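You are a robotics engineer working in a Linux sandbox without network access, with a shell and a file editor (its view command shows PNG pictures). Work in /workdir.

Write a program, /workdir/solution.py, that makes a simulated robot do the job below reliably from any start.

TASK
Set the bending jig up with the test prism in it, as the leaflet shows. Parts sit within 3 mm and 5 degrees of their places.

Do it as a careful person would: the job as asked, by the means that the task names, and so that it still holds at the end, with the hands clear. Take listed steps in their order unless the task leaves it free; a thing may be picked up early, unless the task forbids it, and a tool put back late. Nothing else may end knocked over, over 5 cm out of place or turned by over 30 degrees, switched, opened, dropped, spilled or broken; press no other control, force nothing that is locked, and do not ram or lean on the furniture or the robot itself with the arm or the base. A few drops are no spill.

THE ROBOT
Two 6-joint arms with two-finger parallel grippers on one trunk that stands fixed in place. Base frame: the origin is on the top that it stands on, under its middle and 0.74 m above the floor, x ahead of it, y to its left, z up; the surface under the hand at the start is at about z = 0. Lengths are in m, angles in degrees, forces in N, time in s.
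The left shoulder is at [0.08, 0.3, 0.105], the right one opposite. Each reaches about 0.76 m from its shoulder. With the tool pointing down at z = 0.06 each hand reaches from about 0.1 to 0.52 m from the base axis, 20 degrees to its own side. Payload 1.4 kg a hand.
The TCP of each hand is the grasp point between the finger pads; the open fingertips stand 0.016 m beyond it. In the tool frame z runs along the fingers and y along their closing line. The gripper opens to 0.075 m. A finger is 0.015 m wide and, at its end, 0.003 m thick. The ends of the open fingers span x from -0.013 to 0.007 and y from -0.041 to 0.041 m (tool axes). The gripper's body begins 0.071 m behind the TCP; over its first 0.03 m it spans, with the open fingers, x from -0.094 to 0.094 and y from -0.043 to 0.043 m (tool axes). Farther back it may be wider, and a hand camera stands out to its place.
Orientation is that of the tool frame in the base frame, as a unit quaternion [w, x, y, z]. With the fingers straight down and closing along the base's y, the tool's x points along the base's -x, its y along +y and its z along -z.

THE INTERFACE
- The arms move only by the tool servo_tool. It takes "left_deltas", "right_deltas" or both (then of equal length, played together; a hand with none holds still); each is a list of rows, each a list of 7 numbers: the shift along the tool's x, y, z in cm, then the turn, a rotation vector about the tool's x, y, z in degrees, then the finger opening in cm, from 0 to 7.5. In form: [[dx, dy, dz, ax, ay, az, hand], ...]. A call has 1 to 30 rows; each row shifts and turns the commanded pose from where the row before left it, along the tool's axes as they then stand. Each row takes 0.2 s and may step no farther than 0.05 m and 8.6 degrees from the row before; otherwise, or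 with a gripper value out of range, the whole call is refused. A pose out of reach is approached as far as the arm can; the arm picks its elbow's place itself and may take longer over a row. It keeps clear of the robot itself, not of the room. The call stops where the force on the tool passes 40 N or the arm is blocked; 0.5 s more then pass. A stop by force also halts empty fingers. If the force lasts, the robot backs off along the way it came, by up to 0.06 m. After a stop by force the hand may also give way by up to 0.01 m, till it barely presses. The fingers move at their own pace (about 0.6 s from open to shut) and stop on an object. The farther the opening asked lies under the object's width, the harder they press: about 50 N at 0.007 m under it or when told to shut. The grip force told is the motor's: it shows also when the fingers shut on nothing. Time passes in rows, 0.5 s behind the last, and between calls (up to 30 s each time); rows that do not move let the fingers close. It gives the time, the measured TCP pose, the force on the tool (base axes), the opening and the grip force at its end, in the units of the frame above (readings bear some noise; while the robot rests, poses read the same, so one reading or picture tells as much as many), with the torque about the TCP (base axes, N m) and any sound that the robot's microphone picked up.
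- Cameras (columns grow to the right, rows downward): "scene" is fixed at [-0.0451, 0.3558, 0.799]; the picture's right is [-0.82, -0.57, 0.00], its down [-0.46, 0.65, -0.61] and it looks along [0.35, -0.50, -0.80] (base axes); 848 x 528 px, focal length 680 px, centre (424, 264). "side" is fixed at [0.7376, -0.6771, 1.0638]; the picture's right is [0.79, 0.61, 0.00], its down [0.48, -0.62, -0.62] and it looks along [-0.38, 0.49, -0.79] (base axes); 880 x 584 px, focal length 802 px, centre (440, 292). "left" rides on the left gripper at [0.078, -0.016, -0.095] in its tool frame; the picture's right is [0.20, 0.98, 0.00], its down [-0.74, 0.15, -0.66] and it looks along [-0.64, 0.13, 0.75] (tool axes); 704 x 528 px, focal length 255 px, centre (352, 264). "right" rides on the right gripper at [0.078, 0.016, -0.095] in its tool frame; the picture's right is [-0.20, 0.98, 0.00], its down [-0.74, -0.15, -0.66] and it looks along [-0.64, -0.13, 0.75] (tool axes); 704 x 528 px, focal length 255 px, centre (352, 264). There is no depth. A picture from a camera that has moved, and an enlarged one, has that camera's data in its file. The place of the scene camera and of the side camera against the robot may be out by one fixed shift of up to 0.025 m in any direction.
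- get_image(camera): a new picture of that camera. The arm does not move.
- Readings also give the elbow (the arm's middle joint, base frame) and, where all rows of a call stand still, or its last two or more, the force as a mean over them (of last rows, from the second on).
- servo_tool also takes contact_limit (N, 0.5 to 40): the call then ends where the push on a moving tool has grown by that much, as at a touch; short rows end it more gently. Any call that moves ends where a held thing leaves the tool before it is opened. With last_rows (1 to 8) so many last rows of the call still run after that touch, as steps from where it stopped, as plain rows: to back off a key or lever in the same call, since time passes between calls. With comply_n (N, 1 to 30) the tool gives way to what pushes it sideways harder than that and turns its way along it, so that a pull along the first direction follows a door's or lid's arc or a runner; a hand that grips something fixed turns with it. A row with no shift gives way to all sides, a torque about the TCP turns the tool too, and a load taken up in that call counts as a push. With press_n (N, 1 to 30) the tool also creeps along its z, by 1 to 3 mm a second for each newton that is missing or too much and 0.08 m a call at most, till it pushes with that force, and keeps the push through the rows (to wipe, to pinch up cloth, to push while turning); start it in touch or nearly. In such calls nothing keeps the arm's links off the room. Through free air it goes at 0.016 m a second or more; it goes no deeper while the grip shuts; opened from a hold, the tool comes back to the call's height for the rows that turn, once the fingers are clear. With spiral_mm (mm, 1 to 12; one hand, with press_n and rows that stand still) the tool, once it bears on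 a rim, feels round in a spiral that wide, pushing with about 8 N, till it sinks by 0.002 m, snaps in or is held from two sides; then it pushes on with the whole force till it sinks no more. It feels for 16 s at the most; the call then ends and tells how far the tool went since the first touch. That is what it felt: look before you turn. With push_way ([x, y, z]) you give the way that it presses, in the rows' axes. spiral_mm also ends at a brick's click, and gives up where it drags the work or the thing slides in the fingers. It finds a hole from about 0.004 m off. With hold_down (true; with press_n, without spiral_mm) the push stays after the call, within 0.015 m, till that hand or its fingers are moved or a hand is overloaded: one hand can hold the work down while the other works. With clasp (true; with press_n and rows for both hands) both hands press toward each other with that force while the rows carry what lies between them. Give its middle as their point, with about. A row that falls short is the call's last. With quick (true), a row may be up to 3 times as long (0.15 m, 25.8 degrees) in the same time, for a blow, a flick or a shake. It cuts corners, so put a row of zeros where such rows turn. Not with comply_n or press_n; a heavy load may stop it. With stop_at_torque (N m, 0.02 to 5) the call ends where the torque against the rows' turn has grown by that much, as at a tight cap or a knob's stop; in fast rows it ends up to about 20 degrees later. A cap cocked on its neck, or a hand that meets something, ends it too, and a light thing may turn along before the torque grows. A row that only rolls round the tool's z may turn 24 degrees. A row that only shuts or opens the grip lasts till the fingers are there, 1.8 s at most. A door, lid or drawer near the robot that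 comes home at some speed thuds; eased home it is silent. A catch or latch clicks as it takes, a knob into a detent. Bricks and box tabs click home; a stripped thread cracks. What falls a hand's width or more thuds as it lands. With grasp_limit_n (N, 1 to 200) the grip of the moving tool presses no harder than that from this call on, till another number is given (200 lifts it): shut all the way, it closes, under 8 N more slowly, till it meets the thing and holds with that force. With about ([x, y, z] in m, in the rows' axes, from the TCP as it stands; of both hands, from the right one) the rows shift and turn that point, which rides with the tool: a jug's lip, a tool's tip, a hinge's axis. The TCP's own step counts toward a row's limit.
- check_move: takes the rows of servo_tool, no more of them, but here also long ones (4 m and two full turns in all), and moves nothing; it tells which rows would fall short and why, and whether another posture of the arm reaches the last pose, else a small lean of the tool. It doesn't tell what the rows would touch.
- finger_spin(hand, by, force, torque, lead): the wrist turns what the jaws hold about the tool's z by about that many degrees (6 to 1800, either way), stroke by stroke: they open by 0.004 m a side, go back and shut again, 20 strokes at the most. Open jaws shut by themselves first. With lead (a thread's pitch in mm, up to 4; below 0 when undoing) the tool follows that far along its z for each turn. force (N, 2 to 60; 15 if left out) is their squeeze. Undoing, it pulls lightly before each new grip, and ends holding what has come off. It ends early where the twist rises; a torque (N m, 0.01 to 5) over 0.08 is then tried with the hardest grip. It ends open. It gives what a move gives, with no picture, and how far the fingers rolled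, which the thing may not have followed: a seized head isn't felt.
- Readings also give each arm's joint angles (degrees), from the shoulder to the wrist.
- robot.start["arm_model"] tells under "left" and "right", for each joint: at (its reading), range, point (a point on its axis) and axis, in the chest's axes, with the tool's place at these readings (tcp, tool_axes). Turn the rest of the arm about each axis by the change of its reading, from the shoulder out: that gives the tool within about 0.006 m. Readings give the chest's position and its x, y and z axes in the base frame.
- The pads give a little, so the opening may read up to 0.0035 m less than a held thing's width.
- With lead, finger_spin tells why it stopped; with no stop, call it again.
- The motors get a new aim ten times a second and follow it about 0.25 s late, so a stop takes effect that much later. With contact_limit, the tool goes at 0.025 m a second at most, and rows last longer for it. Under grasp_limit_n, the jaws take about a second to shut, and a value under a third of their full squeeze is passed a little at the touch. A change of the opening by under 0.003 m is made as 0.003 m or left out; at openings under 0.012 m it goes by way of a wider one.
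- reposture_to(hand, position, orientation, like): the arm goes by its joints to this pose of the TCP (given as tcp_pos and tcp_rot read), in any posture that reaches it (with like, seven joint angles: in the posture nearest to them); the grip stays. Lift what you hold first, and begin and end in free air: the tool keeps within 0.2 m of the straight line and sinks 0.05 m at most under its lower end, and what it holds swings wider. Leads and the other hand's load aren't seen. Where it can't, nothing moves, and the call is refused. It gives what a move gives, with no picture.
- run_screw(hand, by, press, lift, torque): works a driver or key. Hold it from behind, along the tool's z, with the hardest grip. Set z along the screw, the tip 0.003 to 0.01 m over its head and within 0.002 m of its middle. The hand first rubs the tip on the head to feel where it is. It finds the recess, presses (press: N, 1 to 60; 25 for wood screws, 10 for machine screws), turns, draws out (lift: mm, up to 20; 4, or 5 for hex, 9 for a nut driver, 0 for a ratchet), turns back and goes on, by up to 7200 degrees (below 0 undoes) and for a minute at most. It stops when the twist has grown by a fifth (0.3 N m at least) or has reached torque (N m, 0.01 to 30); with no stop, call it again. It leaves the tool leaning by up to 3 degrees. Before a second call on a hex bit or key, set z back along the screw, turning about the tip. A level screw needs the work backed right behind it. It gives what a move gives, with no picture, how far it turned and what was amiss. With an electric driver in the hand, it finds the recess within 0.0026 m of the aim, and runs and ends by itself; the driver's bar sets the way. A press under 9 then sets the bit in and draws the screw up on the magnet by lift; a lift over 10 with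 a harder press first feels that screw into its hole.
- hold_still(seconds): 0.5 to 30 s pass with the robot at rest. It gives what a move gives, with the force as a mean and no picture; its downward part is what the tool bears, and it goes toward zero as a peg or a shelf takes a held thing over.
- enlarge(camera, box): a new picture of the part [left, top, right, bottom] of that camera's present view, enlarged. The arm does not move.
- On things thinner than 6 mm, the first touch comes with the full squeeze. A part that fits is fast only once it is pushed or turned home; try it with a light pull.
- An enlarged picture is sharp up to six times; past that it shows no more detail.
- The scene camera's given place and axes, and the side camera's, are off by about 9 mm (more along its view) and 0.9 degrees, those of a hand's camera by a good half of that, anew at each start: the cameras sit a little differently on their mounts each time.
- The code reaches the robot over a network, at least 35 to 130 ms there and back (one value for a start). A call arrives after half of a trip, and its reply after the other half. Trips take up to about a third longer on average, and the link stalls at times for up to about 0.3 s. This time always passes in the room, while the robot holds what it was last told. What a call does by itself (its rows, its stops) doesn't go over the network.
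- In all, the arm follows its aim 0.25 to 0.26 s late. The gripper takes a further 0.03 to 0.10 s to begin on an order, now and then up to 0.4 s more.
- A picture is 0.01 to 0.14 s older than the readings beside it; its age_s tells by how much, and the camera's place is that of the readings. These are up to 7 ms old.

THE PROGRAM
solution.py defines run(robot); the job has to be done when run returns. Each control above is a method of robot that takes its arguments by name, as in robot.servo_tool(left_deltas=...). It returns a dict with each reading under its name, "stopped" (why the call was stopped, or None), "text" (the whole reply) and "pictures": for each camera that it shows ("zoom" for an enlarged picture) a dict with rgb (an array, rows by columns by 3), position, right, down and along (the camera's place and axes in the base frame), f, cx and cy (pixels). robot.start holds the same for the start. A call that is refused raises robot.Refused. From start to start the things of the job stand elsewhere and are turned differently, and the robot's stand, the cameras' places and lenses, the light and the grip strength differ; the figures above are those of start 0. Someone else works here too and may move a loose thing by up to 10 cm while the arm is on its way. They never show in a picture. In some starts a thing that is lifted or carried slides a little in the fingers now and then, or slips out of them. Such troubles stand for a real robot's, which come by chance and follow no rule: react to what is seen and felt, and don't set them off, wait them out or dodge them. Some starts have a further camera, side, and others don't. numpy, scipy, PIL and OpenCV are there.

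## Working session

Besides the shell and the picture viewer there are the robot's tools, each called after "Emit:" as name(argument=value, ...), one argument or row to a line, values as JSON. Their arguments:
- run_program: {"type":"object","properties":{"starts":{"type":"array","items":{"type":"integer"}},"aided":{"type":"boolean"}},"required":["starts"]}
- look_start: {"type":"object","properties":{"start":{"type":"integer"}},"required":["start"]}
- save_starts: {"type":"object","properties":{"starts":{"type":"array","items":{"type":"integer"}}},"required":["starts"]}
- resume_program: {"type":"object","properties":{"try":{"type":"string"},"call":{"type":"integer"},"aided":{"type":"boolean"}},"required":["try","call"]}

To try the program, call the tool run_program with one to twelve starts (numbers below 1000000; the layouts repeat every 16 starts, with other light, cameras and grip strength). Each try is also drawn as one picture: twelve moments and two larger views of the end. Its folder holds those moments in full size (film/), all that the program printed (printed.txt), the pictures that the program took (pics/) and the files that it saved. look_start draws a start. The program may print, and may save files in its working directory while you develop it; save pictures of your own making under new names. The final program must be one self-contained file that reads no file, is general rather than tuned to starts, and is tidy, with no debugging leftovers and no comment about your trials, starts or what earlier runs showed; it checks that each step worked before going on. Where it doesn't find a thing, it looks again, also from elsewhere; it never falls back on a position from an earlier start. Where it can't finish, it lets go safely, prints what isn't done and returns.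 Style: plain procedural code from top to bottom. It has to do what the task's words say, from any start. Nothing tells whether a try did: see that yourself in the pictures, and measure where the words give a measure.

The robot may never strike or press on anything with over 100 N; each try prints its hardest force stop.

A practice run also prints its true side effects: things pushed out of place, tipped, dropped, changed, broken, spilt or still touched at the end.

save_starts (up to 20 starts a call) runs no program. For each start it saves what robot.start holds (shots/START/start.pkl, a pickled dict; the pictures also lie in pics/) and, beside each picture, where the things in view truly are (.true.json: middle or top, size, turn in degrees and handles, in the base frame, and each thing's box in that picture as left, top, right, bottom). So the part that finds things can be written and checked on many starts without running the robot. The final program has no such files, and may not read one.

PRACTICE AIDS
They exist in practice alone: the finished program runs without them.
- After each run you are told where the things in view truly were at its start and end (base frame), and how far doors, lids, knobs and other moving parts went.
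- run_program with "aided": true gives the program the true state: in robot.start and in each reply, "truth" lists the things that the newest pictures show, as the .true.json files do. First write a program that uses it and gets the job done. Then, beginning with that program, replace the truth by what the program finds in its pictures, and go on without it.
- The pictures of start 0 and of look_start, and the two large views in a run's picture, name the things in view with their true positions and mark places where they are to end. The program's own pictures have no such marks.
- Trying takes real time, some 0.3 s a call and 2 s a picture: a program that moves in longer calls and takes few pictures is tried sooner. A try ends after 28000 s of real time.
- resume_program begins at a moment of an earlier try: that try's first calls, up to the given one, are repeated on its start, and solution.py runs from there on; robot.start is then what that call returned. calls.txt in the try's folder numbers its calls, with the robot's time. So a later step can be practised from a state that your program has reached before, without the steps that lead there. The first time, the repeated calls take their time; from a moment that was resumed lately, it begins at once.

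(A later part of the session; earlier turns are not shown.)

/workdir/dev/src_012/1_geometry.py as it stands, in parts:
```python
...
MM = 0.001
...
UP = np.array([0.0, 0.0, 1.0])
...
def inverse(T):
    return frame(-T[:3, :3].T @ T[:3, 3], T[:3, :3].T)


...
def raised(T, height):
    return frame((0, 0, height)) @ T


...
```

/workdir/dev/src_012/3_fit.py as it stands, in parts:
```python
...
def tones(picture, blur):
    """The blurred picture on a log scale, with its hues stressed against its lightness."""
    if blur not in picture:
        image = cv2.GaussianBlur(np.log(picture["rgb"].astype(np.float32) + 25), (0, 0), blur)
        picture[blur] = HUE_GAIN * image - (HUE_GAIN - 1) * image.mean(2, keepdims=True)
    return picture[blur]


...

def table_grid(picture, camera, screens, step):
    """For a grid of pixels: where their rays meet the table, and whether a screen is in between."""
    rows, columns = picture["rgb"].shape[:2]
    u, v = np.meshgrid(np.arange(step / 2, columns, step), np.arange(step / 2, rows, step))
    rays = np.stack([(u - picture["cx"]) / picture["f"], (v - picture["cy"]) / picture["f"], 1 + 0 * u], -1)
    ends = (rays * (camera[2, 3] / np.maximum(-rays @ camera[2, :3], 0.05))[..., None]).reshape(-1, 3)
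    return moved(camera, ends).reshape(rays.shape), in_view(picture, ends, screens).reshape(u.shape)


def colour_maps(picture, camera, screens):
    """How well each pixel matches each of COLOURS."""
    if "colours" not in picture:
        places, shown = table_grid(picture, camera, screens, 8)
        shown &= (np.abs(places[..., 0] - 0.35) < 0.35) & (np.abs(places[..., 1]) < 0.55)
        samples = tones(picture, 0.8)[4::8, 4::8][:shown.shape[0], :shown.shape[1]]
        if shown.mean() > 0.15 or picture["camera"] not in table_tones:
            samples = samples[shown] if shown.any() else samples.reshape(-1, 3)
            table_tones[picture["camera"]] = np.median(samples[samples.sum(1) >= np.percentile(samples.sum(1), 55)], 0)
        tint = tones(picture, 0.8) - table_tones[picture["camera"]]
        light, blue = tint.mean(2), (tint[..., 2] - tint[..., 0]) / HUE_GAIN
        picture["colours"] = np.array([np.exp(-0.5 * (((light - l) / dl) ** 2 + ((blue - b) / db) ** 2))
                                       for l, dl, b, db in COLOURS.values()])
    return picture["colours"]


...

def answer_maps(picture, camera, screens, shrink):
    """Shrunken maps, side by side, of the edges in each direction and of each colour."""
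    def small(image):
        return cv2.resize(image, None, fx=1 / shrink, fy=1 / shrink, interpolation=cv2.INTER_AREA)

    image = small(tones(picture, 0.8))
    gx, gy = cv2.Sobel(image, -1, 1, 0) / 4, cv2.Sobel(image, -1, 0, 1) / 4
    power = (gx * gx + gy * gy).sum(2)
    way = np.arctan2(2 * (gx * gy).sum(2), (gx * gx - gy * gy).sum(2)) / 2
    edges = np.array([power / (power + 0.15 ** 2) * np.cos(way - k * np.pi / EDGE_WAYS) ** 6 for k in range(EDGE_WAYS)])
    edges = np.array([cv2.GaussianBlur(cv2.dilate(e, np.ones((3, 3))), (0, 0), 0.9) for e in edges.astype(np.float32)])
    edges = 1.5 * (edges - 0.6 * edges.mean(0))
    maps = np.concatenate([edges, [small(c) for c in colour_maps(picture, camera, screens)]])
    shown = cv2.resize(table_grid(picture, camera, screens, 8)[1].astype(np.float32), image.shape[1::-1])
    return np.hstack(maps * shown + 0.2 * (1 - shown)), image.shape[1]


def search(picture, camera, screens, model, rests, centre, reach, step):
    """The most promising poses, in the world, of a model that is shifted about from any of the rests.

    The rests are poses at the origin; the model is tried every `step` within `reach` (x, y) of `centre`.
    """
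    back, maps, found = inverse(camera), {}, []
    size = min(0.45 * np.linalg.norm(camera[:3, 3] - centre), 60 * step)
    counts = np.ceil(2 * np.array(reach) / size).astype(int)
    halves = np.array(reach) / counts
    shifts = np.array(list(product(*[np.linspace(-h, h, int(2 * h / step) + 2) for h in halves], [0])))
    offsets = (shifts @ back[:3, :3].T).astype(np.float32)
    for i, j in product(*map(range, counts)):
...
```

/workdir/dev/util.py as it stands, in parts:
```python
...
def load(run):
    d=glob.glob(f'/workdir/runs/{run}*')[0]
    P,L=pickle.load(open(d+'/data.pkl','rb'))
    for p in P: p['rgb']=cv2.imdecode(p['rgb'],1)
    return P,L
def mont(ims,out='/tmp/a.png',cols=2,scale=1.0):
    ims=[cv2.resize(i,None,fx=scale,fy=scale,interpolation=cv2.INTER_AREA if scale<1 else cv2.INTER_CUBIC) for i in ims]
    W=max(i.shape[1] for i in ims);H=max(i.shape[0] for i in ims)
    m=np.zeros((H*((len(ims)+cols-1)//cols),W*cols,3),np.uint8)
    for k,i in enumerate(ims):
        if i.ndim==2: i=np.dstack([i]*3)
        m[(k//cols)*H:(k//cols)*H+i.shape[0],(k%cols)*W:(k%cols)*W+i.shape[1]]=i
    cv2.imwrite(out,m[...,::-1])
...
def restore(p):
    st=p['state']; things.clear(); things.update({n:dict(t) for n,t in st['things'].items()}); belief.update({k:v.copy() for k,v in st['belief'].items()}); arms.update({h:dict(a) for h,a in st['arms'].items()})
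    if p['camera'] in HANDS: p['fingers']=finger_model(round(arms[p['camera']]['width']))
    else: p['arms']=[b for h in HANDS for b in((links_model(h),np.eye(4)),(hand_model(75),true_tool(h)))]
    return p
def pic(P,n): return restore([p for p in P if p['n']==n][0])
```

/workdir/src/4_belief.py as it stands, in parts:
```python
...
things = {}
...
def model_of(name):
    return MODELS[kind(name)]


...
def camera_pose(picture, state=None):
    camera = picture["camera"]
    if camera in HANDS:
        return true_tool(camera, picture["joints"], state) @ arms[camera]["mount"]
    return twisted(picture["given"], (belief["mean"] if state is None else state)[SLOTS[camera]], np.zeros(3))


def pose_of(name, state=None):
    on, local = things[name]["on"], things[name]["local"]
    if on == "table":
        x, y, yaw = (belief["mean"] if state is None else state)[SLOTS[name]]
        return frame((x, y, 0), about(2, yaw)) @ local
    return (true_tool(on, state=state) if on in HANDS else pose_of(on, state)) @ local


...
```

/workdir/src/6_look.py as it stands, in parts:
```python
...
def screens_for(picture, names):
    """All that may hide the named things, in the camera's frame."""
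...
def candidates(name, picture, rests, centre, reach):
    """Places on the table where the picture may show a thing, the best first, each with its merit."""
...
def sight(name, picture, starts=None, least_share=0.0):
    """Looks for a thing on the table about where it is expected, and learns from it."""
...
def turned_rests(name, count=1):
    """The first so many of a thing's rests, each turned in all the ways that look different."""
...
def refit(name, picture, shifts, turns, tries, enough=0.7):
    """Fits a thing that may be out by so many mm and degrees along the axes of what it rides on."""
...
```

```bash
cd /workdir; cat dev/hooks.py dev/drop.py dev/g.sh dev/show.py dev/util.py; ls runs | tail; ls runs/013_start1 runs/013_start1/pics | head -60
```

```text
# ======== development hooks
import time as _time, pickle as _pickle, traceback as _tb
np.set_printoptions(precision=2, suppress=True, linewidth=200)
_D = {"n": 0, "calls": 0, "t": 0, "pics": [], "t0": _time.time()}
_LOG = open("log.txt", "w") if __name__ != "__main__" else None
def _log(*a): print(f"[{_D['calls']} {_D['t']:.0f}s]", *a, flush=True, file=_LOG)
def _wrap(name, after=None, before=None):
    f = globals()[name]
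    def g(*a, **k):
        if before: before(*a, **k)
        r = f(*a, **k)
        if after: after(r, *a, **k)
        return r
    globals()[name] = g
class _Robot:
    def __init__(s, r): s.r = r; s.start = r.start; s.Refused = r.Refused
    def __getattr__(s, n):
        def f(**k):
            _D["calls"] += 1
            r = getattr(s.r, n)(**k); _D["t"] = r.get("t", _D["t"]); _D["reply"] = r
            if r.get("truth"): _D["truth"] = r["truth"]
            if r.get("stopped"): _log("STOPPED", r["stopped"])
            for l in r["text"].splitlines():
                if "sound" in l.lower() or "heard" in l.lower() or "short" in l.lower(): _log("TEXT", l[:200])
            return r
        return f
def _pic(p, *a, **k):
    _D["n"] += 1; p["n"] = _D["n"]; p["marks"] = []; _D["pics"].append(p)
    p["state"] = dict(call=_D["calls"], things={n: dict(t) for n, t in things.items()}, belief={k: v.copy() for k, v in belief.items()}, arms={h: dict(a) for h, a in arms.items()}, truth=_D.get("truth"))
    for q in _D["pics"][:-6]:
        if q["camera"] in HANDS:
            for key in (0.8, 1.3, 2.2, "colours"): q.pop(key, None)
_wrap("shoot", _pic)
def _kind(model): return next((k for k, m in MODELS.items() if m["points"] is model["points"]), "fingers")
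def _bf(r, picture, model, expected, doubt, screens, starts, *a):
    c = twist(expected, r["pose"], model["middle"])
    _log(f"  fit #{picture.get('n')} {picture['camera']} f{picture['f']:.0f} {_kind(model)} s={r['score']:.2f} sh={r['share']:.2f} chi={c @ np.linalg.solve(doubt, c):.0f}", (c[:3] / MM).round(1), (c[3:] / DEG).round(1))
    if "marks" in picture: picture["marks"].append((_kind(model), r["score"], pixels(picture, moved(r["pose"], visible_edges(picture, model, r["pose"], screens)[0]))))
_wrap("best_fit", _bf)
_wrap("candidates", lambda r, name, picture, *a: _log(f"  cand #{picture.get('n')} {picture['camera']} {name}", [(round(float(e["merit"]), 2), (e["pose"][:3, 3] / MM).round().astype(int).tolist()) for e in r[:3]]))
def _bh(r, name, holds, take=None, put=None, margins=None):
    import sys
    if sys._getframe(2).f_code.co_name == "take" or sys._getframe(3).f_code.co_name == "advance":
        _log("PLAN", name, r and (r["hand"], round(float(r["cost"]), 2), *[(joints_to(r["hand"], r[k] @ r["grasp"]) / DEG).round().astype(int).tolist() for k in ("take", "put") if k in r], (inverse(r["grasp"])[:3, 3] / MM).round().tolist()))
_wrap("best_hold", _bh)
_wrap("plan_lay_aside", lambda r, hand, name, *a: _log("ASIDE", name, (r[:3, 3] / MM).round()))
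def _gl(tag):
    def f(r, hand, *a):
        T = true_tool(hand); goal = true_tool(hand, arms[hand]["aim"]); rep = _D["reply"]
        _log(f"  {tag} {hand[0]} z={goal[2,3]/MM:.0f} err", ((T[:3, 3] - goal[:3, 3]) / MM).round(1), f"{gap(T, goal)[1]/DEG:.1f}", "F", np.round(rep[hand + "_contact_force"]), f"w={arms[hand]['width']:.1f}", "sag", (arms[hand]["sag"] / DEG).round(1))
    return f
_wrap("shift_height", _gl("shift"))
_wrap("swing_through", _gl("swing"))
_wrap("lose", lambda r, name: _log("LOST", name, (last_places[name] / MM).round()))
def _found(r, name):
    T = pose_of(name); _log("FOUND", name, things[name]["on"], (T[:3, 3] / MM).round(), "z", T[:3, 2].round(2), "#", _D["n"])
_wrap("find", _found)
_wrap("survey", lambda r: _log("SURVEY", {n: (pose_of(n)[:2, 3] / MM).round().astype(int).tolist() for n in things if things[n]["on"] == "table"}))
def _la(r, hand, name):
    if things[name]["on"] == support_of(name):
        L = things[name]["local"]; S = min(SEATS[kind(name)], key=lambda S: gap(S, L)[0]); k = PARTS[kind(name)]["axis"]
        if name == "pad": _log("CHECK xh", ((things["crosshead"]["local"] @ L)[:3, 3] / MM - [0, 0, 111]).round(1), (things["crosshead"]["local"][:3, 3] / MM - [0, 0, 80]).round(1))
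        _log("CHECK", name, ((L[:3, 3] - S[:3, 3]) / MM).round(1), f"{np.arccos(min(1, abs(L[:3, k] @ S[:3, k]))) / DEG:.1f}")
_wrap("look_at", _la)
_wrap("set_fingers", lambda r, hand, o: _log("  fingers", hand, o, arms[hand]["width"], _D["reply"][hand + "_finger_force"]))
def _seat(r, hand, name, on, seat):
    D = r @ inverse(seat); _log("  SEAT", name, ((r[:3, 3] - seat[:3, 3]) / MM).round(1), (turn_vector(D[:3, :3]) / DEG).round(1))
_wrap("look_at_seat", _seat)
_Mishap_init = Mishap.__init__
Mishap.__init__ = lambda s, m: (_log("MISHAP", m), Exception.__init__(s, m))[1]
_run = run
def run(robot):
    try:
        _run(_Robot(robot))
    except Exception:
        print(_tb.format_exc())
    _log("END real", round(_time.time() - _D["t0"]), "cpu", round(_time.process_time()))
    out = []
    for p in _D["pics"]:
        q = {k: v for k, v in p.items() if k in ("f", "cx", "cy", "camera", "given", "joints", "n", "marks", "state")}
        q["rgb"] = cv2.imencode(".jpg", p["rgb"], [cv2.IMWRITE_JPEG_QUALITY, 97, cv2.IMWRITE_JPEG_SAMPLING_FACTOR, cv2.IMWRITE_JPEG_SAMPLING_FACTOR_444])[1]; out.append(q)
    _pickle.dump((out, None), open("data.pkl", "wb"))


# ======== injected drops
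_rng = np.random.default_rng(int(_time.time()) % 100000)
_todo = {"roller 1": 1, "roller 2": 1, "column 1": 1, "column 2": 1, "prism": 1, "crosshead": 1, "pad": 1}
_take = take
def take(name, goal):
    _take(name, goal)
    hand = things[name]["on"]
    if hand in HANDS and _todo.get(name):
        _todo[name] -= 1
        a = _rng.uniform(0, 6.28); r = _rng.uniform(4, 16) * MM
        swing_through(hand, [lifted(hand, frame((r * np.cos(a), r * np.sin(a), 0)) @ true_tool(hand), _rng.uniform(5, 25) * MM)])
        _log("INJECT", name, (pose_of(name)[:3, 3] / MM).round())
        set_fingers(hand, PARTS[kind(name)]["width"] + 5); set_fingers(hand, 0)
        for c in fixed_cameras()[:1]:
            r = rig["robot"].get_image(camera=hand)
            for t in r.get("truth") or []:
                if kind(name) in t["name"]: _log("TRUE", t["name"], t["centre"], t["yaw"], t["tilt"])
        raise Mishap("injected drop")
#!/bin/sh
# dev/g.sh RUN [from-call to-call] : events only, or everything within calls
f=$(ls -d /workdir/runs/$1*|head -1)/log.txt
if [ -z "$2" ]; then grep -E "STOP|INJ|TRUE|SURVEY|MISH|TEXT|LOST|FOUND|ASIDE|CHECK|Trace|Error|END|jig is" $f | cut -c1-150
else awk -v a=$2 -v b=$3 '{n=substr($1,2)+0} n>=a && n<=b' $f | sed 's/ sag .*//' | cut -c1-${W:-150}; fi
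import sys
exec(open('/workdir/dev/util.py').read())
P,_=load(sys.argv[1]); ims=[]
sc=float(os.environ.get('S',0.6))
for n in sys.argv[2:]:
    p=[p for p in P if p['n']==int(n)][0]; im=p['rgb'].copy(); last={}
    for k,s,pts in p['marks']: last[k]=(s,pts)
    for (k,(s,pts)),col in zip(last.items(),[(255,0,0),(0,255,0),(255,255,0),(0,255,255)]*3):
        if not os.environ.get('RAW'):
            for a in pts: cv2.circle(im,(int((a[0]-.5)*16),int((a[1]-.5)*16)),14,col,-1,cv2.LINE_AA,4)
    cv2.putText(im,f"{n} "+' '.join(f'{k} {s:.2f}' for k,(s,_) in last.items()),(5,25),0,.8,(255,0,255),2); ims.append(im)
mont(ims,'/tmp/a.png',min(len(ims),3 if sc<.8 else 2),sc)
import pickle,cv2,numpy as np,glob,os
for _f in sorted(glob.glob('/workdir/src/*.py')): exec(compile(open(_f).read(),_f,'exec'))
np.set_printoptions(precision=2,suppress=True,linewidth=170)
def load(run):
    d=glob.glob(f'/workdir/runs/{run}*')[0]
    P,L=pickle.load(open(d+'/data.pkl','rb'))
    for p in P: p['rgb']=cv2.imdecode(p['rgb'],1)
    return P,L
def mont(ims,out='/tmp/a.png',cols=2,scale=1.0):
    ims=[cv2.resize(i,None,fx=scale,fy=scale,interpolation=cv2.INTER_AREA if scale<1 else cv2.INTER_CUBIC) for i in ims]
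    W=max(i.shape[1] for i in ims);H=max(i.shape[0] for i in ims)
    m=np.zeros((H*((len(ims)+cols-1)//cols),W*cols,3),np.uint8)
    for k,i in enumerate(ims):
        if i.ndim==2: i=np.dstack([i]*3)
        m[(k//cols)*H:(k//cols)*H+i.shape[0],(k%cols)*W:(k%cols)*W+i.shape[1]]=i
    cv2.imwrite(out,m[...,::-1])
def draw(p,m,T,screens=(),im=None,col=(255,0,0)):
    im=p['rgb'].copy() if im is None else im
    for a in pixels(p,moved(T,visible_edges(p,m,T,screens)[0])): cv2.circle(im,(int((a[0]-.5)*16),int((a[1]-.5)*16)),10,col,-1,cv2.LINE_AA,4)
    return im
def rpose(r,h):
    q=r[h+'_tcp_rot']
    return frame(r[h+'_tcp_pos'],Rotation.from_quat([q[1],q[2],q[3],q[0]]).as_matrix())
def cpose(p):
    u,_,v=np.linalg.svd(np.stack([p['right'],p['down'],p['along']],1))
    return frame(p['position'],u@v)
def jread(r,h):
    a=np.array(r[h+'_joint angles'])[[0,1,3,4,5,6]]; a[4]-=90
    return a*DEG*([-1,1,1,1,-1,-1] if h=='left' else 1)
import json
KIND={'bending jig base':'base','jig parts board':'board','test prism':'prism','crosshead':'crosshead','pressure pad':'pad','leaflet':'leaflet','support roller':'roller','guide column':'column'}
def true_pose(t):
    k=KIND[t['name']]; c=t['centre']
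    if k=='roller': return frame(c)@spun(2,t['yaw'])@spun(0,90)
    return frame([c[0],c[1],c[2] if k in('prism','column') else t['foot_top_z'][0]])@spun(2,t['yaw']+(90 if k=='crosshead' else 0))
def truths(s):
    T={}
    for f in sorted(glob.glob(f'/workdir/shots/{s}/pics/*.true.json')):
        for t in json.load(open(f))['things']: T[KIND[t['name']]]=true_pose(t)
    return T
def shot(s): return pickle.load(open(f'/workdir/shots/{s}/start.pkl','rb'))
def restore(p):
    st=p['state']; things.clear(); things.update({n:dict(t) for n,t in st['things'].items()}); belief.update({k:v.copy() for k,v in st['belief'].items()}); arms.update({h:dict(a) for h,a in st['arms'].items()})
    if p['camera'] in HANDS: p['fingers']=finger_model(round(arms[p['camera']]['width']))
    else: p['arms']=[b for h in HANDS for b in((links_model(h),np.eye(4)),(hand_model(75),true_tool(h)))]
    return p
def pic(P,n): return restore([p for p in P if p['n']==n][0])
012_start27
012_start28
012_start30
012_start31
012_start33
012_start34
013_start1
013_start10
013_start2
013_start5
runs/013_start1:
calls.txt
data.pkl
film
film.png
log.txt
pics
printed.txt
solution.py

runs/013_start1/pics:
000_left.json
000_left.png
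000_right.json
000_right.png
000_scene.json
000_scene.png
000_side.json
000_side.png
002_zoom.json
002_zoom.png
003_left.json
003_left.png
004_left.json
004_left.png
005_left.json
005_left.png
006_left.json
006_left.png
007_zoom.json
007_zoom.png
013_zoom.json
013_zoom.png
014_right.json
014_right.png
018_scene.json
018_scene.png
019_side.json
019_side.png
024_left.json
024_left.png
027_left.json
027_left.png
034_right.json
034_right.png
037_right.json
037_right.png
041_right.json
041_right.png
044_zoom.json
044_zoom.png
049_zoom.json
049_zoom.png
055_zoom.json
055_zoom.png
065_right.json
065_right.png
068_right.json
068_right.png
072_zoom.json
```

```bash
cd /workdir; for s in 1_ 2 5 10; do d=013_start${s%_}; echo == $d; grep -E "STOP|INJ|TRUE|SURVEY|MISH|TEXT|LOST|FOUND|ASIDE|CHECK|Trace|Error|END|jig is" runs/$d/log.txt | cut -c1-150 | uniq -f2 | head -16; done
```

```text
== 013_start1
[31 89s] SURVEY {'crosshead': [501, 264], 'prism': [353, 378], 'pad': [509, 202], 'leaflet': [698, -21], 'board': [440, -284], 'base': [346, 6]}
[48 116s] INJECT roller 1 [ 427. -294.   70.]
[51 119s] TRUE support roller [0.422, -0.301, 0.027] -114.0 0
[51 119s] TRUE support roller [0.403, -0.361, 0.021] -114.0 0
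[51 119s] MISHAP injected drop
[51 119s] LOST roller 1 [ 427. -293.   68.]
[53 121s] FOUND roller 1 board [ 588. -206.   21.] z [-0.09 -0.99  0.08] # 19
[56 136s] LOST roller 1 [ 588. -206.   21.]
[56 136s] MISHAP the roller 1 is not where it should be
[66 164s] FOUND roller 1 table [ 540. -304.    5.] z [ 0.58 -0.81  0.  ] # 26
[66 164s] MISHAP no hand can take the roller 1
[66 164s] END real 181 cpu 64
== 013_start2
[29 88s] SURVEY {'crosshead': [403, 204], 'prism': [343, 306], 'pad': [533, 278], 'board': [496, -302], 'leaflet': [703, 47], 'base': [349, 13]}
[40 107s] INJECT roller 1 [ 490. -331.   71.]
[43 109s] TRUE support roller [0.483, -0.36, 0.013] -92.0 24
[43 109s] TRUE support roller [0.488, -0.374, 0.021] -92.0 0
[43 109s] MISHAP injected drop
[43 109s] LOST roller 1 [ 489. -331.   68.]
[45 111s] FOUND roller 1 board [ 551. -283.    7.] z [-0.   -1.   -0.03] # 17
[45 111s] MISHAP no hand can take the roller 1
[47 151s] END real 154 cpu 59
== 013_start5
[37 104s] SURVEY {'crosshead': [356, 154], 'pad': [433, 252], 'leaflet': [579, -166], 'base': [241, -70], 'board': [283, -381], 'prism': [147, 121]}
[46 123s] INJECT roller 1 [ 285. -392.   73.]
[49 126s] TRUE support roller [0.275, -0.341, 0.013] 104.0 101
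[49 126s] TRUE support roller [0.304, -0.456, 0.021] -76.0 0
[49 126s] MISHAP injected drop
[49 126s] LOST roller 1 [ 284. -392.   73.]
[57 148s] FOUND roller 1 table [ 83. 369.   5.] z [ 0.01 -1.    0.  ] # 28
[57 148s] MISHAP no hand can take the roller 1
[57 148s] END real 175 cpu 66
== 013_start10
[31 92s] SURVEY {'crosshead': [428, 102], 'pad': [566, 315], 'base': [395, -99], 'board': [454, -361], 'leaflet': [728, -81], 'prism': [231, 151]}
[39 108s] INJECT roller 1 [ 455. -386.   69.]
[42 112s] TRUE support roller [0.456, -0.381, 0.021] -69.0 27
[42 112s] TRUE support roller [0.489, -0.426, 0.021] -65.0 0
[42 112s] MISHAP injected drop
[42 112s] LOST roller 1 [ 455. -387.   70.]
[44 113s] FOUND roller 1 board [ 402. -244.    6.] z [-0.08 -1.   -0.02] # 19
[47 129s] LOST roller 1 [ 402. -245.    6.]
[47 129s] MISHAP the roller 1 is not where it should be
[48 129s] FOUND roller 1 base [ 342. -191.   20.] z [-1.   -0.07  0.01] # 21
[51 146s] LOST roller 1 [ 342. -191.   20.]
[51 146s] MISHAP the roller 1 is not where it should be
[55 161s] FOUND roller 1 base [419.  66.  28.] z [ 0.92 -0.32  0.24] # 25
[57 174s] LOST roller 1 [419.  66.  28.]
[57 174s] MISHAP the roller 1 is not where it should be
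[70 226s] FOUND roller 1 table [  88. -366.    5.] z [-0.01 -1.    0.  ] # 32
```

View /workdir/start0/pics/000_scene.png

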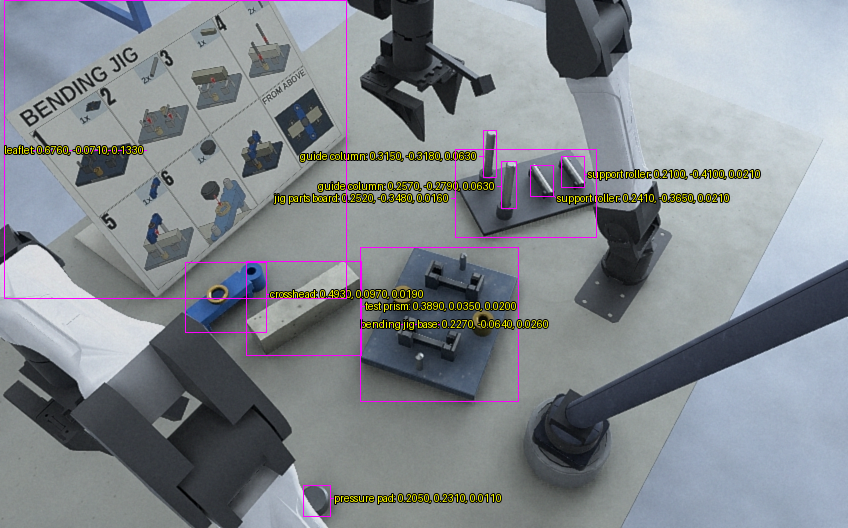

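```bash
cd /workdir; python3 - <<'E'
exec(open('dev/util.py').read())
ims=[]
for r,n in (('013_start1/',19),('013_start2',17),('013_start5',18),('013_start10',19)):
    P,_=load(r); p=pic(P,n); print(r,p['camera'],p['f'],p['state']['call'])
    ims.append(p['rgb'])
mont(ims,cols=2,scale=1)
E
dev/g.sh 013_start2 43 45; sed -n '/INJECT/,/FOUND/p' runs/013_start1/log.txt | cut -c1-150 | head -30
```

```text
[43 109s] TRUE support roller [0.483, -0.36, 0.013] -92.0 24
[43 109s] TRUE support roller [0.488, -0.374, 0.021] -92.0 0
[43 109s] MISHAP injected drop
[43 109s] LOST roller 1 [ 489. -331.   68.]
[44 111s]   fingers right 24 24.0 0.1
[45 111s]   fit #17 right f255 board s=0.78 sh=0.89 chi=0 [-0.3 -0.  -0.4] [0.1 0.1 0.1]
[45 111s]   fit #17 right f255 board s=0.78 sh=0.89 chi=0 [-0.3  0.  -0.4] [0.2 0.1 0.1]
[45 111s]   cand #17 right roller 1 [(0.41, [600, -166, 9]), (0.4, [565, -284, 9]), (0.38, [639, -219, 9])]
[45 111s]   cand #17 right roller 1 [(0.46, [630, -222, 17]), (0.42, [556, -284, 17]), (0.39, [588, -172, 17])]
[45 111s]   fit #17 right f255 roller s=0.57 sh=0.84 chi=1 [-2.  -0.9 -1.7] [-2.1 -0.4  0. ]
[45 111s]   fit #17 right f255 roller s=0.67 sh=0.53 chi=4 [1.5 3.7 1.3] [10.6 -6.6  0. ]
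[45 111s]   fit #17 right f255 roller s=0.72 sh=0.48 chi=5 [-6.  -8.1 -1.9] [ 0.7 -0.3 -0. ]
[45 111s]   fit #17 right f255 roller s=0.54 sh=0.52 chi=0 [-0.3  0.   0.1] [-0.5 -0.8  0. ]
[45 111s]   fit #17 right f255 roller s=0.43 sh=0.85 chi=0 [-0.6  0.6  0.2] [ 0.8 -0.  -0. ]
[45 111s] FOUND roller 1 board [ 551. -283.    7.] z [-0.   -1.   -0.03] # 17
[45 111s] PLAN roller 1 None
[45 111s] PLAN roller 1 None
[45 111s] MISHAP no hand can take the roller 1
[45 111s] PLAN roller 1 None
[45 111s] PLAN roller 1 None
[45 111s] MISHAP no hand can take the roller 1
[45 111s] PLAN roller 1 None
[45 111s] PLAN roller 1 None
[45 111s] MISHAP no hand can take the roller 1
[45 111s] PLAN roller 1 None
[45 111s] PLAN roller 1 None
[45 111s] MISHAP no hand can take the roller 1
[45 111s] PLAN roller 1 None
[45 111s] PLAN roller 1 None
[45 111s] MISHAP no hand can take the roller 1
[45 111s] PLAN roller 1 None
[45 111s] PLAN roller 1 None
[45 111s] MISHAP no hand can take the roller 1
[45 111s] PLAN roller 1 None
[45 111s] PLAN roller 1 None
[45 111s] MISHAP no hand can take the roller 1
[45 111s] PLAN roller 1 None
[45 111s] PLAN roller 1 None
[45 111s] MISHAP no hand can take the roller 1
[45 111s] PLAN roller 1 None
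[45 111s] PLAN roller 1 None
[45 111s] MISHAP no hand can take the roller 1
[45 111s] PLAN roller 1 None
[45 111s] PLAN roller 1 None
[45 111s] MISHAP no hand can take the roller 1
[45 111s] PLAN roller 1 None
[45 111s] PLAN roller 1 None
[45 111s] MISHAP no hand can take the roller 1
[45 111s] PLAN roller 1 None
[45 111s] PLAN roller 1 None
[45 111s] MISHAP no hand can take the roller 1
[45 111s] PLAN roller 1 None
[45 111s] PLAN roller 1 None
[45 111s] MISHAP no hand can take the roller 1
[45 111s] PLAN roller 1 None
[45 111s] PLAN roller 1 None
[45 111s] MISHAP no hand can take the roller 1
[45 111s] PLAN roller 1 None
[45 111s] PLAN roller 1 None
[45 111s] MISHAP no hand can take the roller 1
[45 111s] PLAN roller 1 None
[45 111s] PLAN roller 1 None
[45 111s] MISHAP no hand can take the roller 1
[45 111s] PLAN roller 1 None
[45 111s] PLAN roller 1 None
[45 111s] MISHAP no hand can take the roller 1
[45 111s] PLAN roller 1 None
[45 111s] PLAN roller 1 None
[45 111s] MISHAP no hand can take the roller 1
[45 111s] PLAN roller 1 None
[45 111s] PLAN roller 1 None
[45 111s] MISHAP no hand can take the roller 1
[45 111s] PLAN roller 1 None
[45 111s] PLAN roller 1 None
[45 111s] MISHAP no hand can take the roller 1
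[45 111s] PLAN roller 1 None
[45 111s] PLAN roller 1 None
[45 111s] MISHAP no hand can take the roller 1
[45 111s] PLAN roller 1 None
[45 111s] PLAN roller 1 None
[45 111s] MISHAP no hand can take the roller 1
[48 116s] INJECT roller 1 [ 427. -294.   70.]
[49 118s]   fingers right 15 14.5 0.1
[50 119s]   fingers right 0 0.0 44.5
[51 119s] TRUE support roller [0.422, -0.301, 0.027] -114.0 0
[51 119s] TRUE support roller [0.403, -0.361, 0.021] -114.0 0
[51 119s] MISHAP injected drop
[51 119s] LOST roller 1 [ 427. -293.   68.]
[52 121s]   fingers right 24 24.0 0.1
[53 121s]   fit #19 right f255 board s=0.71 sh=0.88 chi=1 [ 0.9 -0.1 -0.1] [-0.1  0.  -0.2]
[53 121s]   fit #19 right f255 board s=0.72 sh=0.88 chi=0 [ 0.9 -0.1 -0. ] [-0.2  0.1 -0.2]
[53 121s]   cand #19 right roller 1 [(0.43, [583, -204, 9]), (0.13, [486, -346, 9]), (0.07, [515, -275, 9])]
[53 121s]   cand #19 right roller 1 [(0.53, [574, -204, 17]), (0.45, [503, -284, 17]), (0.42, [509, -275, 17])]
[53 121s]   fit #19 right f255 roller s=0.57 sh=0.91 chi=1 [-3.9 -0.8  1.1] [ 0.2 -0.1 -0. ]
[53 121s]   fit #19 right f255 roller s=0.64 sh=0.71 chi=4 [3.6 8.3 2.1] [-3.9  1.6  0. ]
[53 121s]   fit #19 right f255 roller s=0.63 sh=0.88 chi=4 [ 2.9  8.3 -1.2] [-1.6  5.1  0.2]
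[53 121s]   fit #19 right f255 roller s=0.93 sh=0.21 chi=5 [-5.8 -8.4 -0. ] [-0.  0.  0.]
[53 121s] FOUND roller 1 board [ 588. -206.   21.] z [-0.09 -0.99  0.08] # 19Traceback (most recent call last):
  File "<stdin>", line 4, in <module>
  File "<string>", line 6, in load
NotADirectoryError: [Errno 20] Not a directory: '/workdir/runs/013_start1/log.txt/data.pkl'
```

View /tmp/a.png

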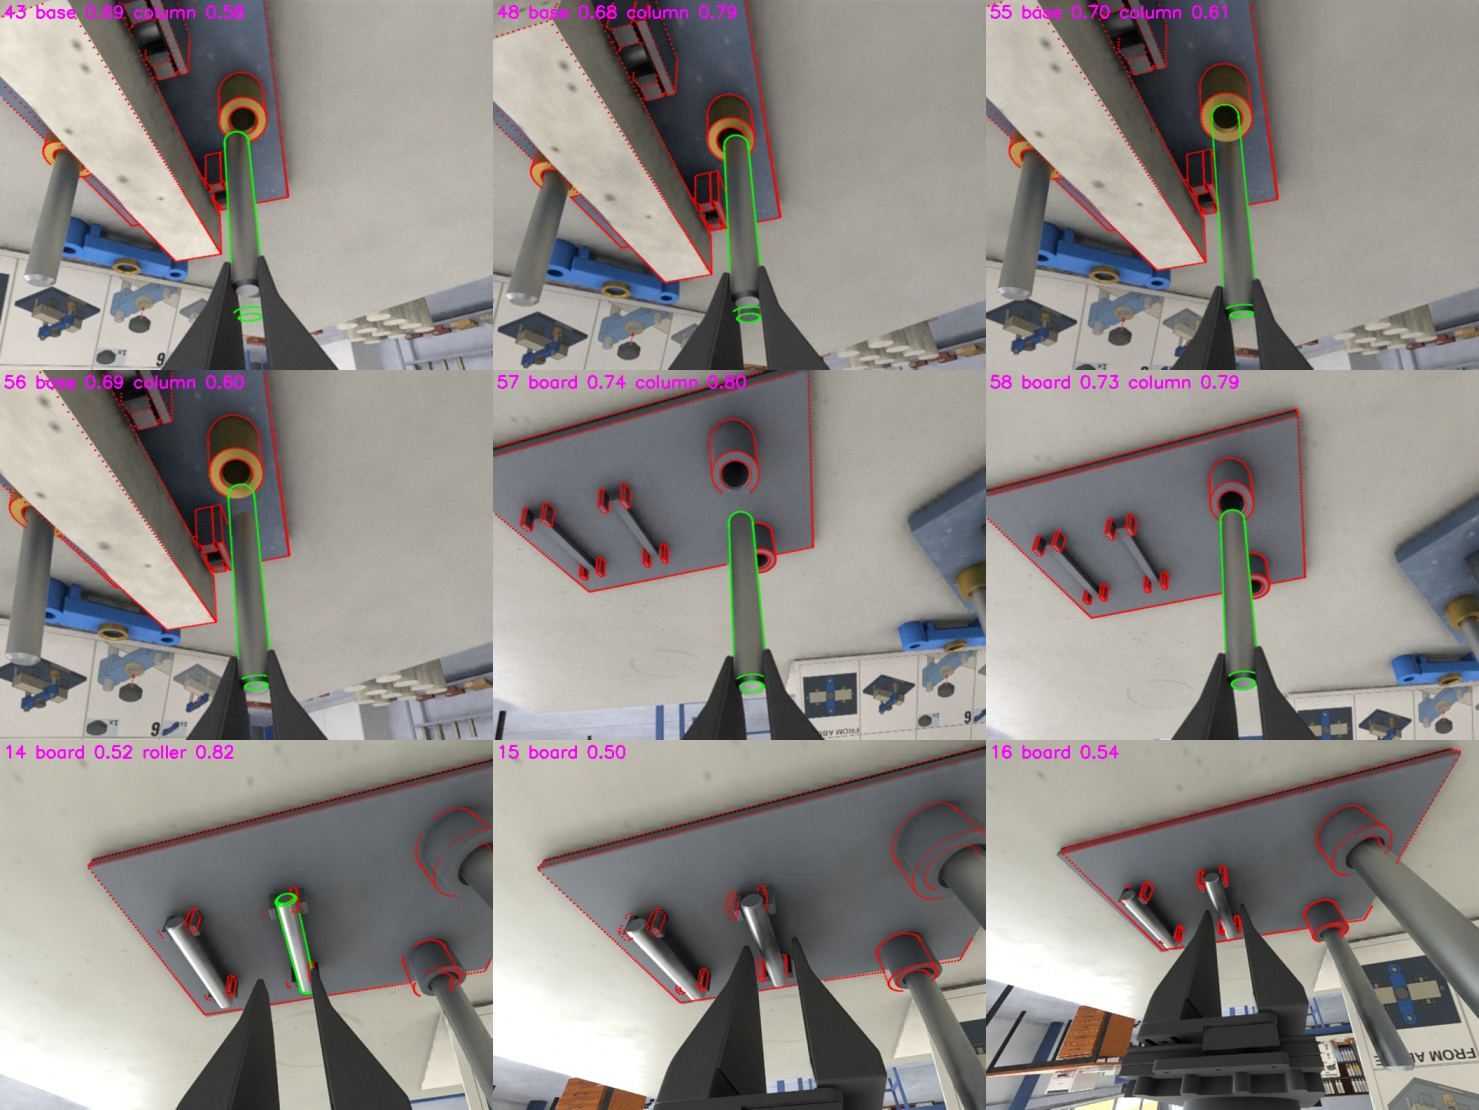

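```bash
cd /workdir; sed -i "s|d=glob.glob(f'/workdir/runs/{run}\*')\[0\]|d=sorted(glob.glob(f'/workdir/runs/{run}*'))[0]|" dev/util.py; python3 - <<'E'
exec(open('dev/util.py').read())
ims=[]
for r,c in (('013_start1',52),('013_start2',44),('013_start5',50),('013_start10',43)):
    P,_=load(r); p=restore([p for p in P if p['state']['call']>=c][0]); print(r,p['n'],p['camera'],p['f'],p['state']['call'])
    ims.append(p['rgb'])
mont(ims,cols=2,scale=1)
E
```

```text
013_start1 19 right 255.3 53
013_start2 17 right 255.3 45
013_start5 24 right 255.3 51
013_start10 19 right 255.3 44
```

View /tmp/a.png

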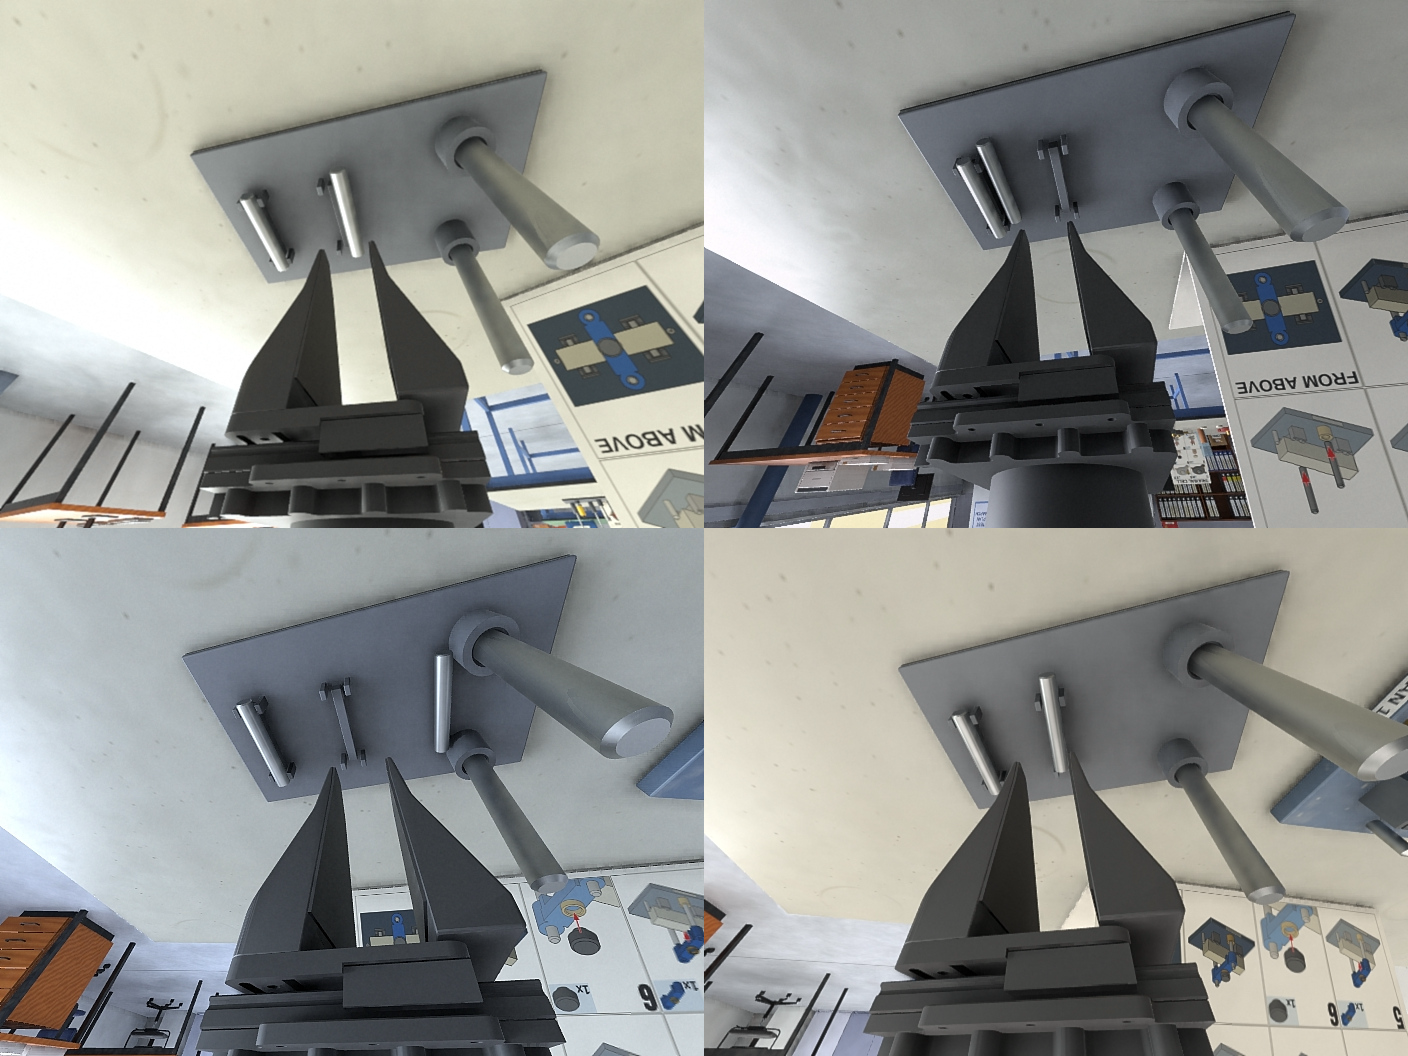

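```bash
cd /workdir; cat > /tmp/t1.py <<'E'
exec(open('/workdir/dev/util.py').read())
import time
for r,c,tr in (('013_start1',52,(422,-301,27)),('013_start2',44,(483,-360,13)),('013_start5',50,(275,-341,13)),('013_start10',43,(456,-381,21))):
    P,_=load(r); p=restore([p for p in P if p['state']['call']>=c][0]); name='roller 1'
    print(r, sight('board',p), [t for t in p['state']['truth'] if t['name']=='jig parts board'][0]['centre'], pose_of('board')[:3,3].round(3).tolist())
    cam=camera_pose(p); scr=screens_for(p,[name]); m=model_of(name)
    for h in (0,8,16,22):
        t=time.time()
        rests=[raised(x,h*MM) for x in turned_rests(name,1)]
        E=candidates(name,p,rests,pose_of('board')[:3,3],(0.12,0.12))
        out=[]
        for e in E:
            things[name]={'on':'board','local':inverse(pose_of('board'))@cam@e['seen']}
            q=refit(name,p,(4,4,5),(7,7,7),8,1); del things[name]
            out.append(f"{e['merit']:.2f}/{q['score']:.2f}/{q['share']:.2f} {(q['local'][:3,3]/MM).round().astype(int).tolist()}")
        print(h,out,round(time.time()-t,1))
E
python3 /tmp/t1.py
```

```text
013_start1 True [0.434, -0.292, 0.016] [0.438, -0.284, 0.0]
0 ['0.26/0.49/0.26 [73, -54, 4]', '0.23/0.19/0.21 [37, 69, 3]', '0.17/0.44/0.10 [-39, 65, -6]', '0.09/0.12/0.23 [-26, 68, -1]'] 1.4
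8 ['0.48/0.41/0.46 [38, 62, 13]', '0.35/0.05/0.60 [57, 155, 16]', '0.26/0.27/1.00 [64, -66, 12]', '0.07/0.12/0.22 [-24, 61, 6]'] 1.4
16 ['0.49/0.62/0.53 [-121, 83, 29]', '0.44/0.51/0.59 [-27, 55, 20]', '0.26/0.04/0.61 [55, 155, 24]', '0.13/0.37/0.49 [35, 53, 22]'] 1.2
22 ['0.44/0.59/0.58 [-121, 77, 32]', '0.43/0.46/0.43 [-27, 50, 25]', '0.43/0.53/0.63 [-107, 87, 39]', '0.09/0.05/0.55 [56, 150, 28]'] 1.3
013_start2 True [0.491, -0.299, 0.016] [0.496, -0.302, 0.0]
0 ['0.38/0.66/0.52 [-121, 104, 13]', '0.38/0.45/0.78 [-59, -67, 10]', '0.36/0.33/0.67 [-125, 101, 13]', '0.09/0.00/0.00 [-16, 65, -5]'] 1.5
8 ['0.53/0.58/0.43 [-86, 117, 15]', '0.49/0.74/0.63 [-123, 92, 22]', '0.42/0.42/0.80 [-17, 60, 14]', '0.35/0.43/0.47 [-124, 96, 17]'] 1.5
16 ['0.48/0.50/0.55 [-83, 118, 24]', '0.46/0.46/0.86 [-18, 54, 20]', '0.33/0.34/0.55 [-114, 88, 24]', '0.32/0.81/0.48 [-122, 84, 28]'] 1.4
22 ['0.45/0.48/0.73 [-18, 47, 27]', '0.41/0.53/0.49 [-82, 115, 26]', '0.41/0.63/0.46 [-105, 70, 36]', '0.35/0.64/0.43 [-117, 72, 35]'] 1.4
013_start5 True [0.286, -0.383, 0.016] [0.283, -0.382, 0.0]
0 ['0.19/0.29/0.07 [-101, 50, -7]', '0.11/0.16/0.18 [28, 67, -1]', '0.10/0.15/0.57 [39, 98, 6]', '0.05/0.17/0.18 [-35, 67, -1]'] 1.3
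8 ['0.21/0.32/1.00 [-41, -67, 17]', '0.20/0.23/0.66 [37, 90, 14]', '0.17/0.00/0.00 [27, 58, 3]', '0.06/0.33/0.28 [-35, 63, 10]'] 1.5
16 ['0.43/0.45/0.51 [29, 57, 19]', '0.37/0.60/0.58 [-35, 55, 20]', '0.23/0.33/1.00 [-40, -68, 26]', '0.21/0.24/0.68 [34, 83, 22]'] 1.5
22 ['0.37/0.59/0.48 [-35, 51, 25]', '0.24/0.35/1.00 [-4, -68, 29]', '0.20/0.21/0.67 [33, 78, 28]', '0.13/0.14/0.46 [-112, 44, 25]'] 1.5
013_start10 True [0.457, -0.358, 0.016] [0.454, -0.362, 0.0]
0 ['0.37/0.84/0.28 [-127, 2, 6]', '0.26/0.33/1.00 [-52, -66, 9]', '0.17/0.18/0.55 [35, -91, 5]', '0.03/0.12/0.56 [62, 97, 4]'] 1.5
8 ['0.35/0.78/0.35 [-127, 1, 14]', '0.25/0.33/1.00 [-48, -67, 16]', '0.20/0.23/0.57 [23, -92, 13]', '0.14/0.15/0.53 [61, 90, 13]'] 1.5
16 ['0.36/0.76/0.36 [-124, -1, 25]', '0.25/0.33/1.00 [-45, -68, 22]', '0.16/0.16/0.48 [114, 69, 25]', '0.13/0.08/0.56 [62, 101, 23]'] 1.3
22 ['0.40/0.80/0.33 [-115, -6, 33]', '0.24/0.32/1.00 [-46, -70, 32]', '0.24/0.27/0.58 [-142, -33, 28]', '0.11/0.09/0.51 [63, 101, 31]'] 1.4
```

```bash
cd /workdir; python3 - <<'E'
import re
def sub(f,a,b,n=1):
    s=open(f).read(); assert s.count(a)>=1,(f,a); assert n==0 or s.count(a)==n,(f,a,s.count(a)); open(f,'w').write(s.replace(a,b))
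f='src/3_fit.py'
sub(f,'''def table_grid(picture, camera, screens, step):
    """For a grid of pixels: where their rays meet the table, and whether a screen is in between."""
    rows, columns = picture["rgb"].shape[:2]
    u, v = np.meshgrid(np.arange(step / 2, columns, step), np.arange(step / 2, rows, step))
    rays = np.stack([(u - picture["cx"]) / picture["f"], (v - picture["cy"]) / picture["f"], 1 + 0 * u], -1)
    ends = (rays * (camera[2, 3] / np.maximum(-rays @ camera[2, :3], 0.05))[..., None]).reshape(-1, 3)
''','''def level_grid(picture, camera, screens, level):
    """For every eighth pixel: where its ray comes down to a level, and whether no screen is in between."""
    rows, columns = picture["rgb"].shape[:2]
    u, v = np.meshgrid(np.arange(4, columns, 8), np.arange(4, rows, 8))
    rays = np.stack([(u - picture["cx"]) / picture["f"], (v - picture["cy"]) / picture["f"], 1 + 0 * u], -1)
    ends = (rays * ((camera[2, 3] - level) / np.maximum(-rays @ camera[2, :3], 0.05))[..., None]).reshape(-1, 3)
''')
sub(f,'table_grid(picture, camera, screens, 8)\n        shown &=','level_grid(picture, camera, screens, 0)\n        shown &=')
sub(f,'tones(picture, 0.8)[4::8, 4::8][:shown.shape[0], :shown.shape[1]]','tones(picture, 0.8)[4::8, 4::8]')
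sub(f,'def answer_maps(picture, camera, screens, shrink):','def answer_maps(picture, camera, screens, level, shrink):')
sub(f,'table_grid(picture, camera, screens, 8)[1]','level_grid(picture, camera, screens, level + MM)[1]')
sub(f,'answer_maps(picture, camera, screens, shrink)\n','answer_maps(picture, camera, screens, centre[2], shrink)\n')
sub(f,'the model is tried every `step` within `reach` (x, y) of `centre`.','the model is tried every `step` within `reach` (x, y) of `centre`,\n    which lies on the surface that bears it.')
E
grep -n "VIEW_REACH\|candidates(" src/*.py | cut -c1-170
cat > /tmp/t1.py <<'E'
exec(open('/workdir/dev/util.py').read())
import time
for r,c,tr in (('013_start1',52,(422,-301,27)),('013_start2',44,(483,-360,13)),('013_start5',50,(275,-341,13)),('013_start10',43,(456,-381,21))):
    P,_=load(r); p=restore([p for p in P if p['state']['call']>=c][0]); name='roller 1'
    print(r, sight('board',p))
    cam=camera_pose(p); scr=screens_for(p,[name]); m=model_of(name)
    for h in (8,19):
        t=time.time()
        E=candidates(name,p,turned_rests(name,1),pose_of('board')[:3,3]+h*MM*UP,(0.12,0.12))
        out=[]
        for e in E:
            things[name]={'on':'board','local':inverse(pose_of('board'))@cam@e['seen']}
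            q=refit(name,p,(4,4,5),(7,7,7),8,1); del things[name]
            out.append(f"{e['merit']:.2f}/{q['score']:.2f}/{q['share']:.2f} {(q['local'][:3,3]/MM).round().astype(int).tolist()}")
        print(h,out,round(time.time()-t,1))
E
python3 /tmp/t1.py
```

```text
src/6_look.py:105:def candidates(name, picture, rests, centre, reach):
src/6_look.py:139:        near = candidates(name, picture, rests, pose[:3, 3] * [1, 1, 0], (2 * blur + 12 * MM,) * 2)
src/6_look.py:180:    for entry in candidates(name, picture, rests, centre * [1, 1, 0], reach)[:4]:
src/6_look.py:187:            entry = max([{"merit": 0}] + candidates(name, close, rests, entry["pose"][:3, 3] * [1, 1, 0], (0.025, 0.025)),
src/8_job.py:9:VIEW_REACH = (0.2, 0.2)
src/8_job.py:37:        yield view(point), point, VIEW_REACH
src/8_job.py:46:        entries = candidates(name, picture, rests, pose_of(on)[:3, 3], (0.16, 0.16))[:2]
src/8_job.py:101:            notice(shoot(hand), true_tool(hand)[:3, 3], VIEW_REACH)
src/8_job.py:113:            notice(view(point), point, VIEW_REACH)
013_start1 True
8 ['0.52/0.79/0.34 [17, 7, 10]', '0.48/0.48/0.96 [92, -31, 17]', '0.38/0.40/0.97 [93, 17, 16]', '0.24/0.24/0.99 [69, -66, 10]'] 1.4
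19 ['0.47/0.48/1.00 [83, -33, 30]', '0.46/0.54/1.00 [15, -6, 25]', '0.43/0.42/1.00 [83, 3, 31]', '0.37/0.42/1.00 [16, -32, 23]'] 1.2
013_start2 True
8 ['0.78/0.80/0.84 [62, -4, 11]', '0.77/0.80/0.86 [62, -4, 11]', '0.52/0.54/0.75 [-16, 42, 19]', '0.43/0.41/0.81 [-18, 53, 22]'] 1.3
19 ['0.76/0.78/0.94 [62, -5, 13]', '0.72/0.78/0.94 [62, -5, 13]', '0.47/0.50/1.00 [84, -35, 32]', '0.43/0.50/1.00 [85, -34, 31]'] 1.5
013_start5 True
8 ['0.62/0.63/0.85 [-44, 0, 13]', '0.49/0.53/0.97 [93, -29, 16]', '0.43/0.51/0.94 [-44, -29, 13]', '0.34/0.43/0.97 [91, 16, 19]'] 1.5
19 ['0.57/0.62/0.88 [-44, -2, 16]', '0.51/0.55/1.00 [83, -31, 31]', '0.48/0.50/1.00 [82, 4, 32]', '0.43/0.44/1.00 [17, 2, 26]'] 1.6
013_start10 True
8 ['0.48/0.49/0.97 [92, -30, 18]', '0.43/0.42/0.98 [94, 18, 15]', '0.35/0.78/0.35 [-127, 1, 14]', '0.27/0.41/0.99 [68, -57, 12]'] 1.5
19 ['0.66/0.66/0.89 [20, -9, 20]', '0.46/0.49/1.00 [85, -32, 30]', '0.34/0.38/1.00 [23, -31, 22]', '0.30/0.42/0.97 [88, 10, 25]'] 1.7
```

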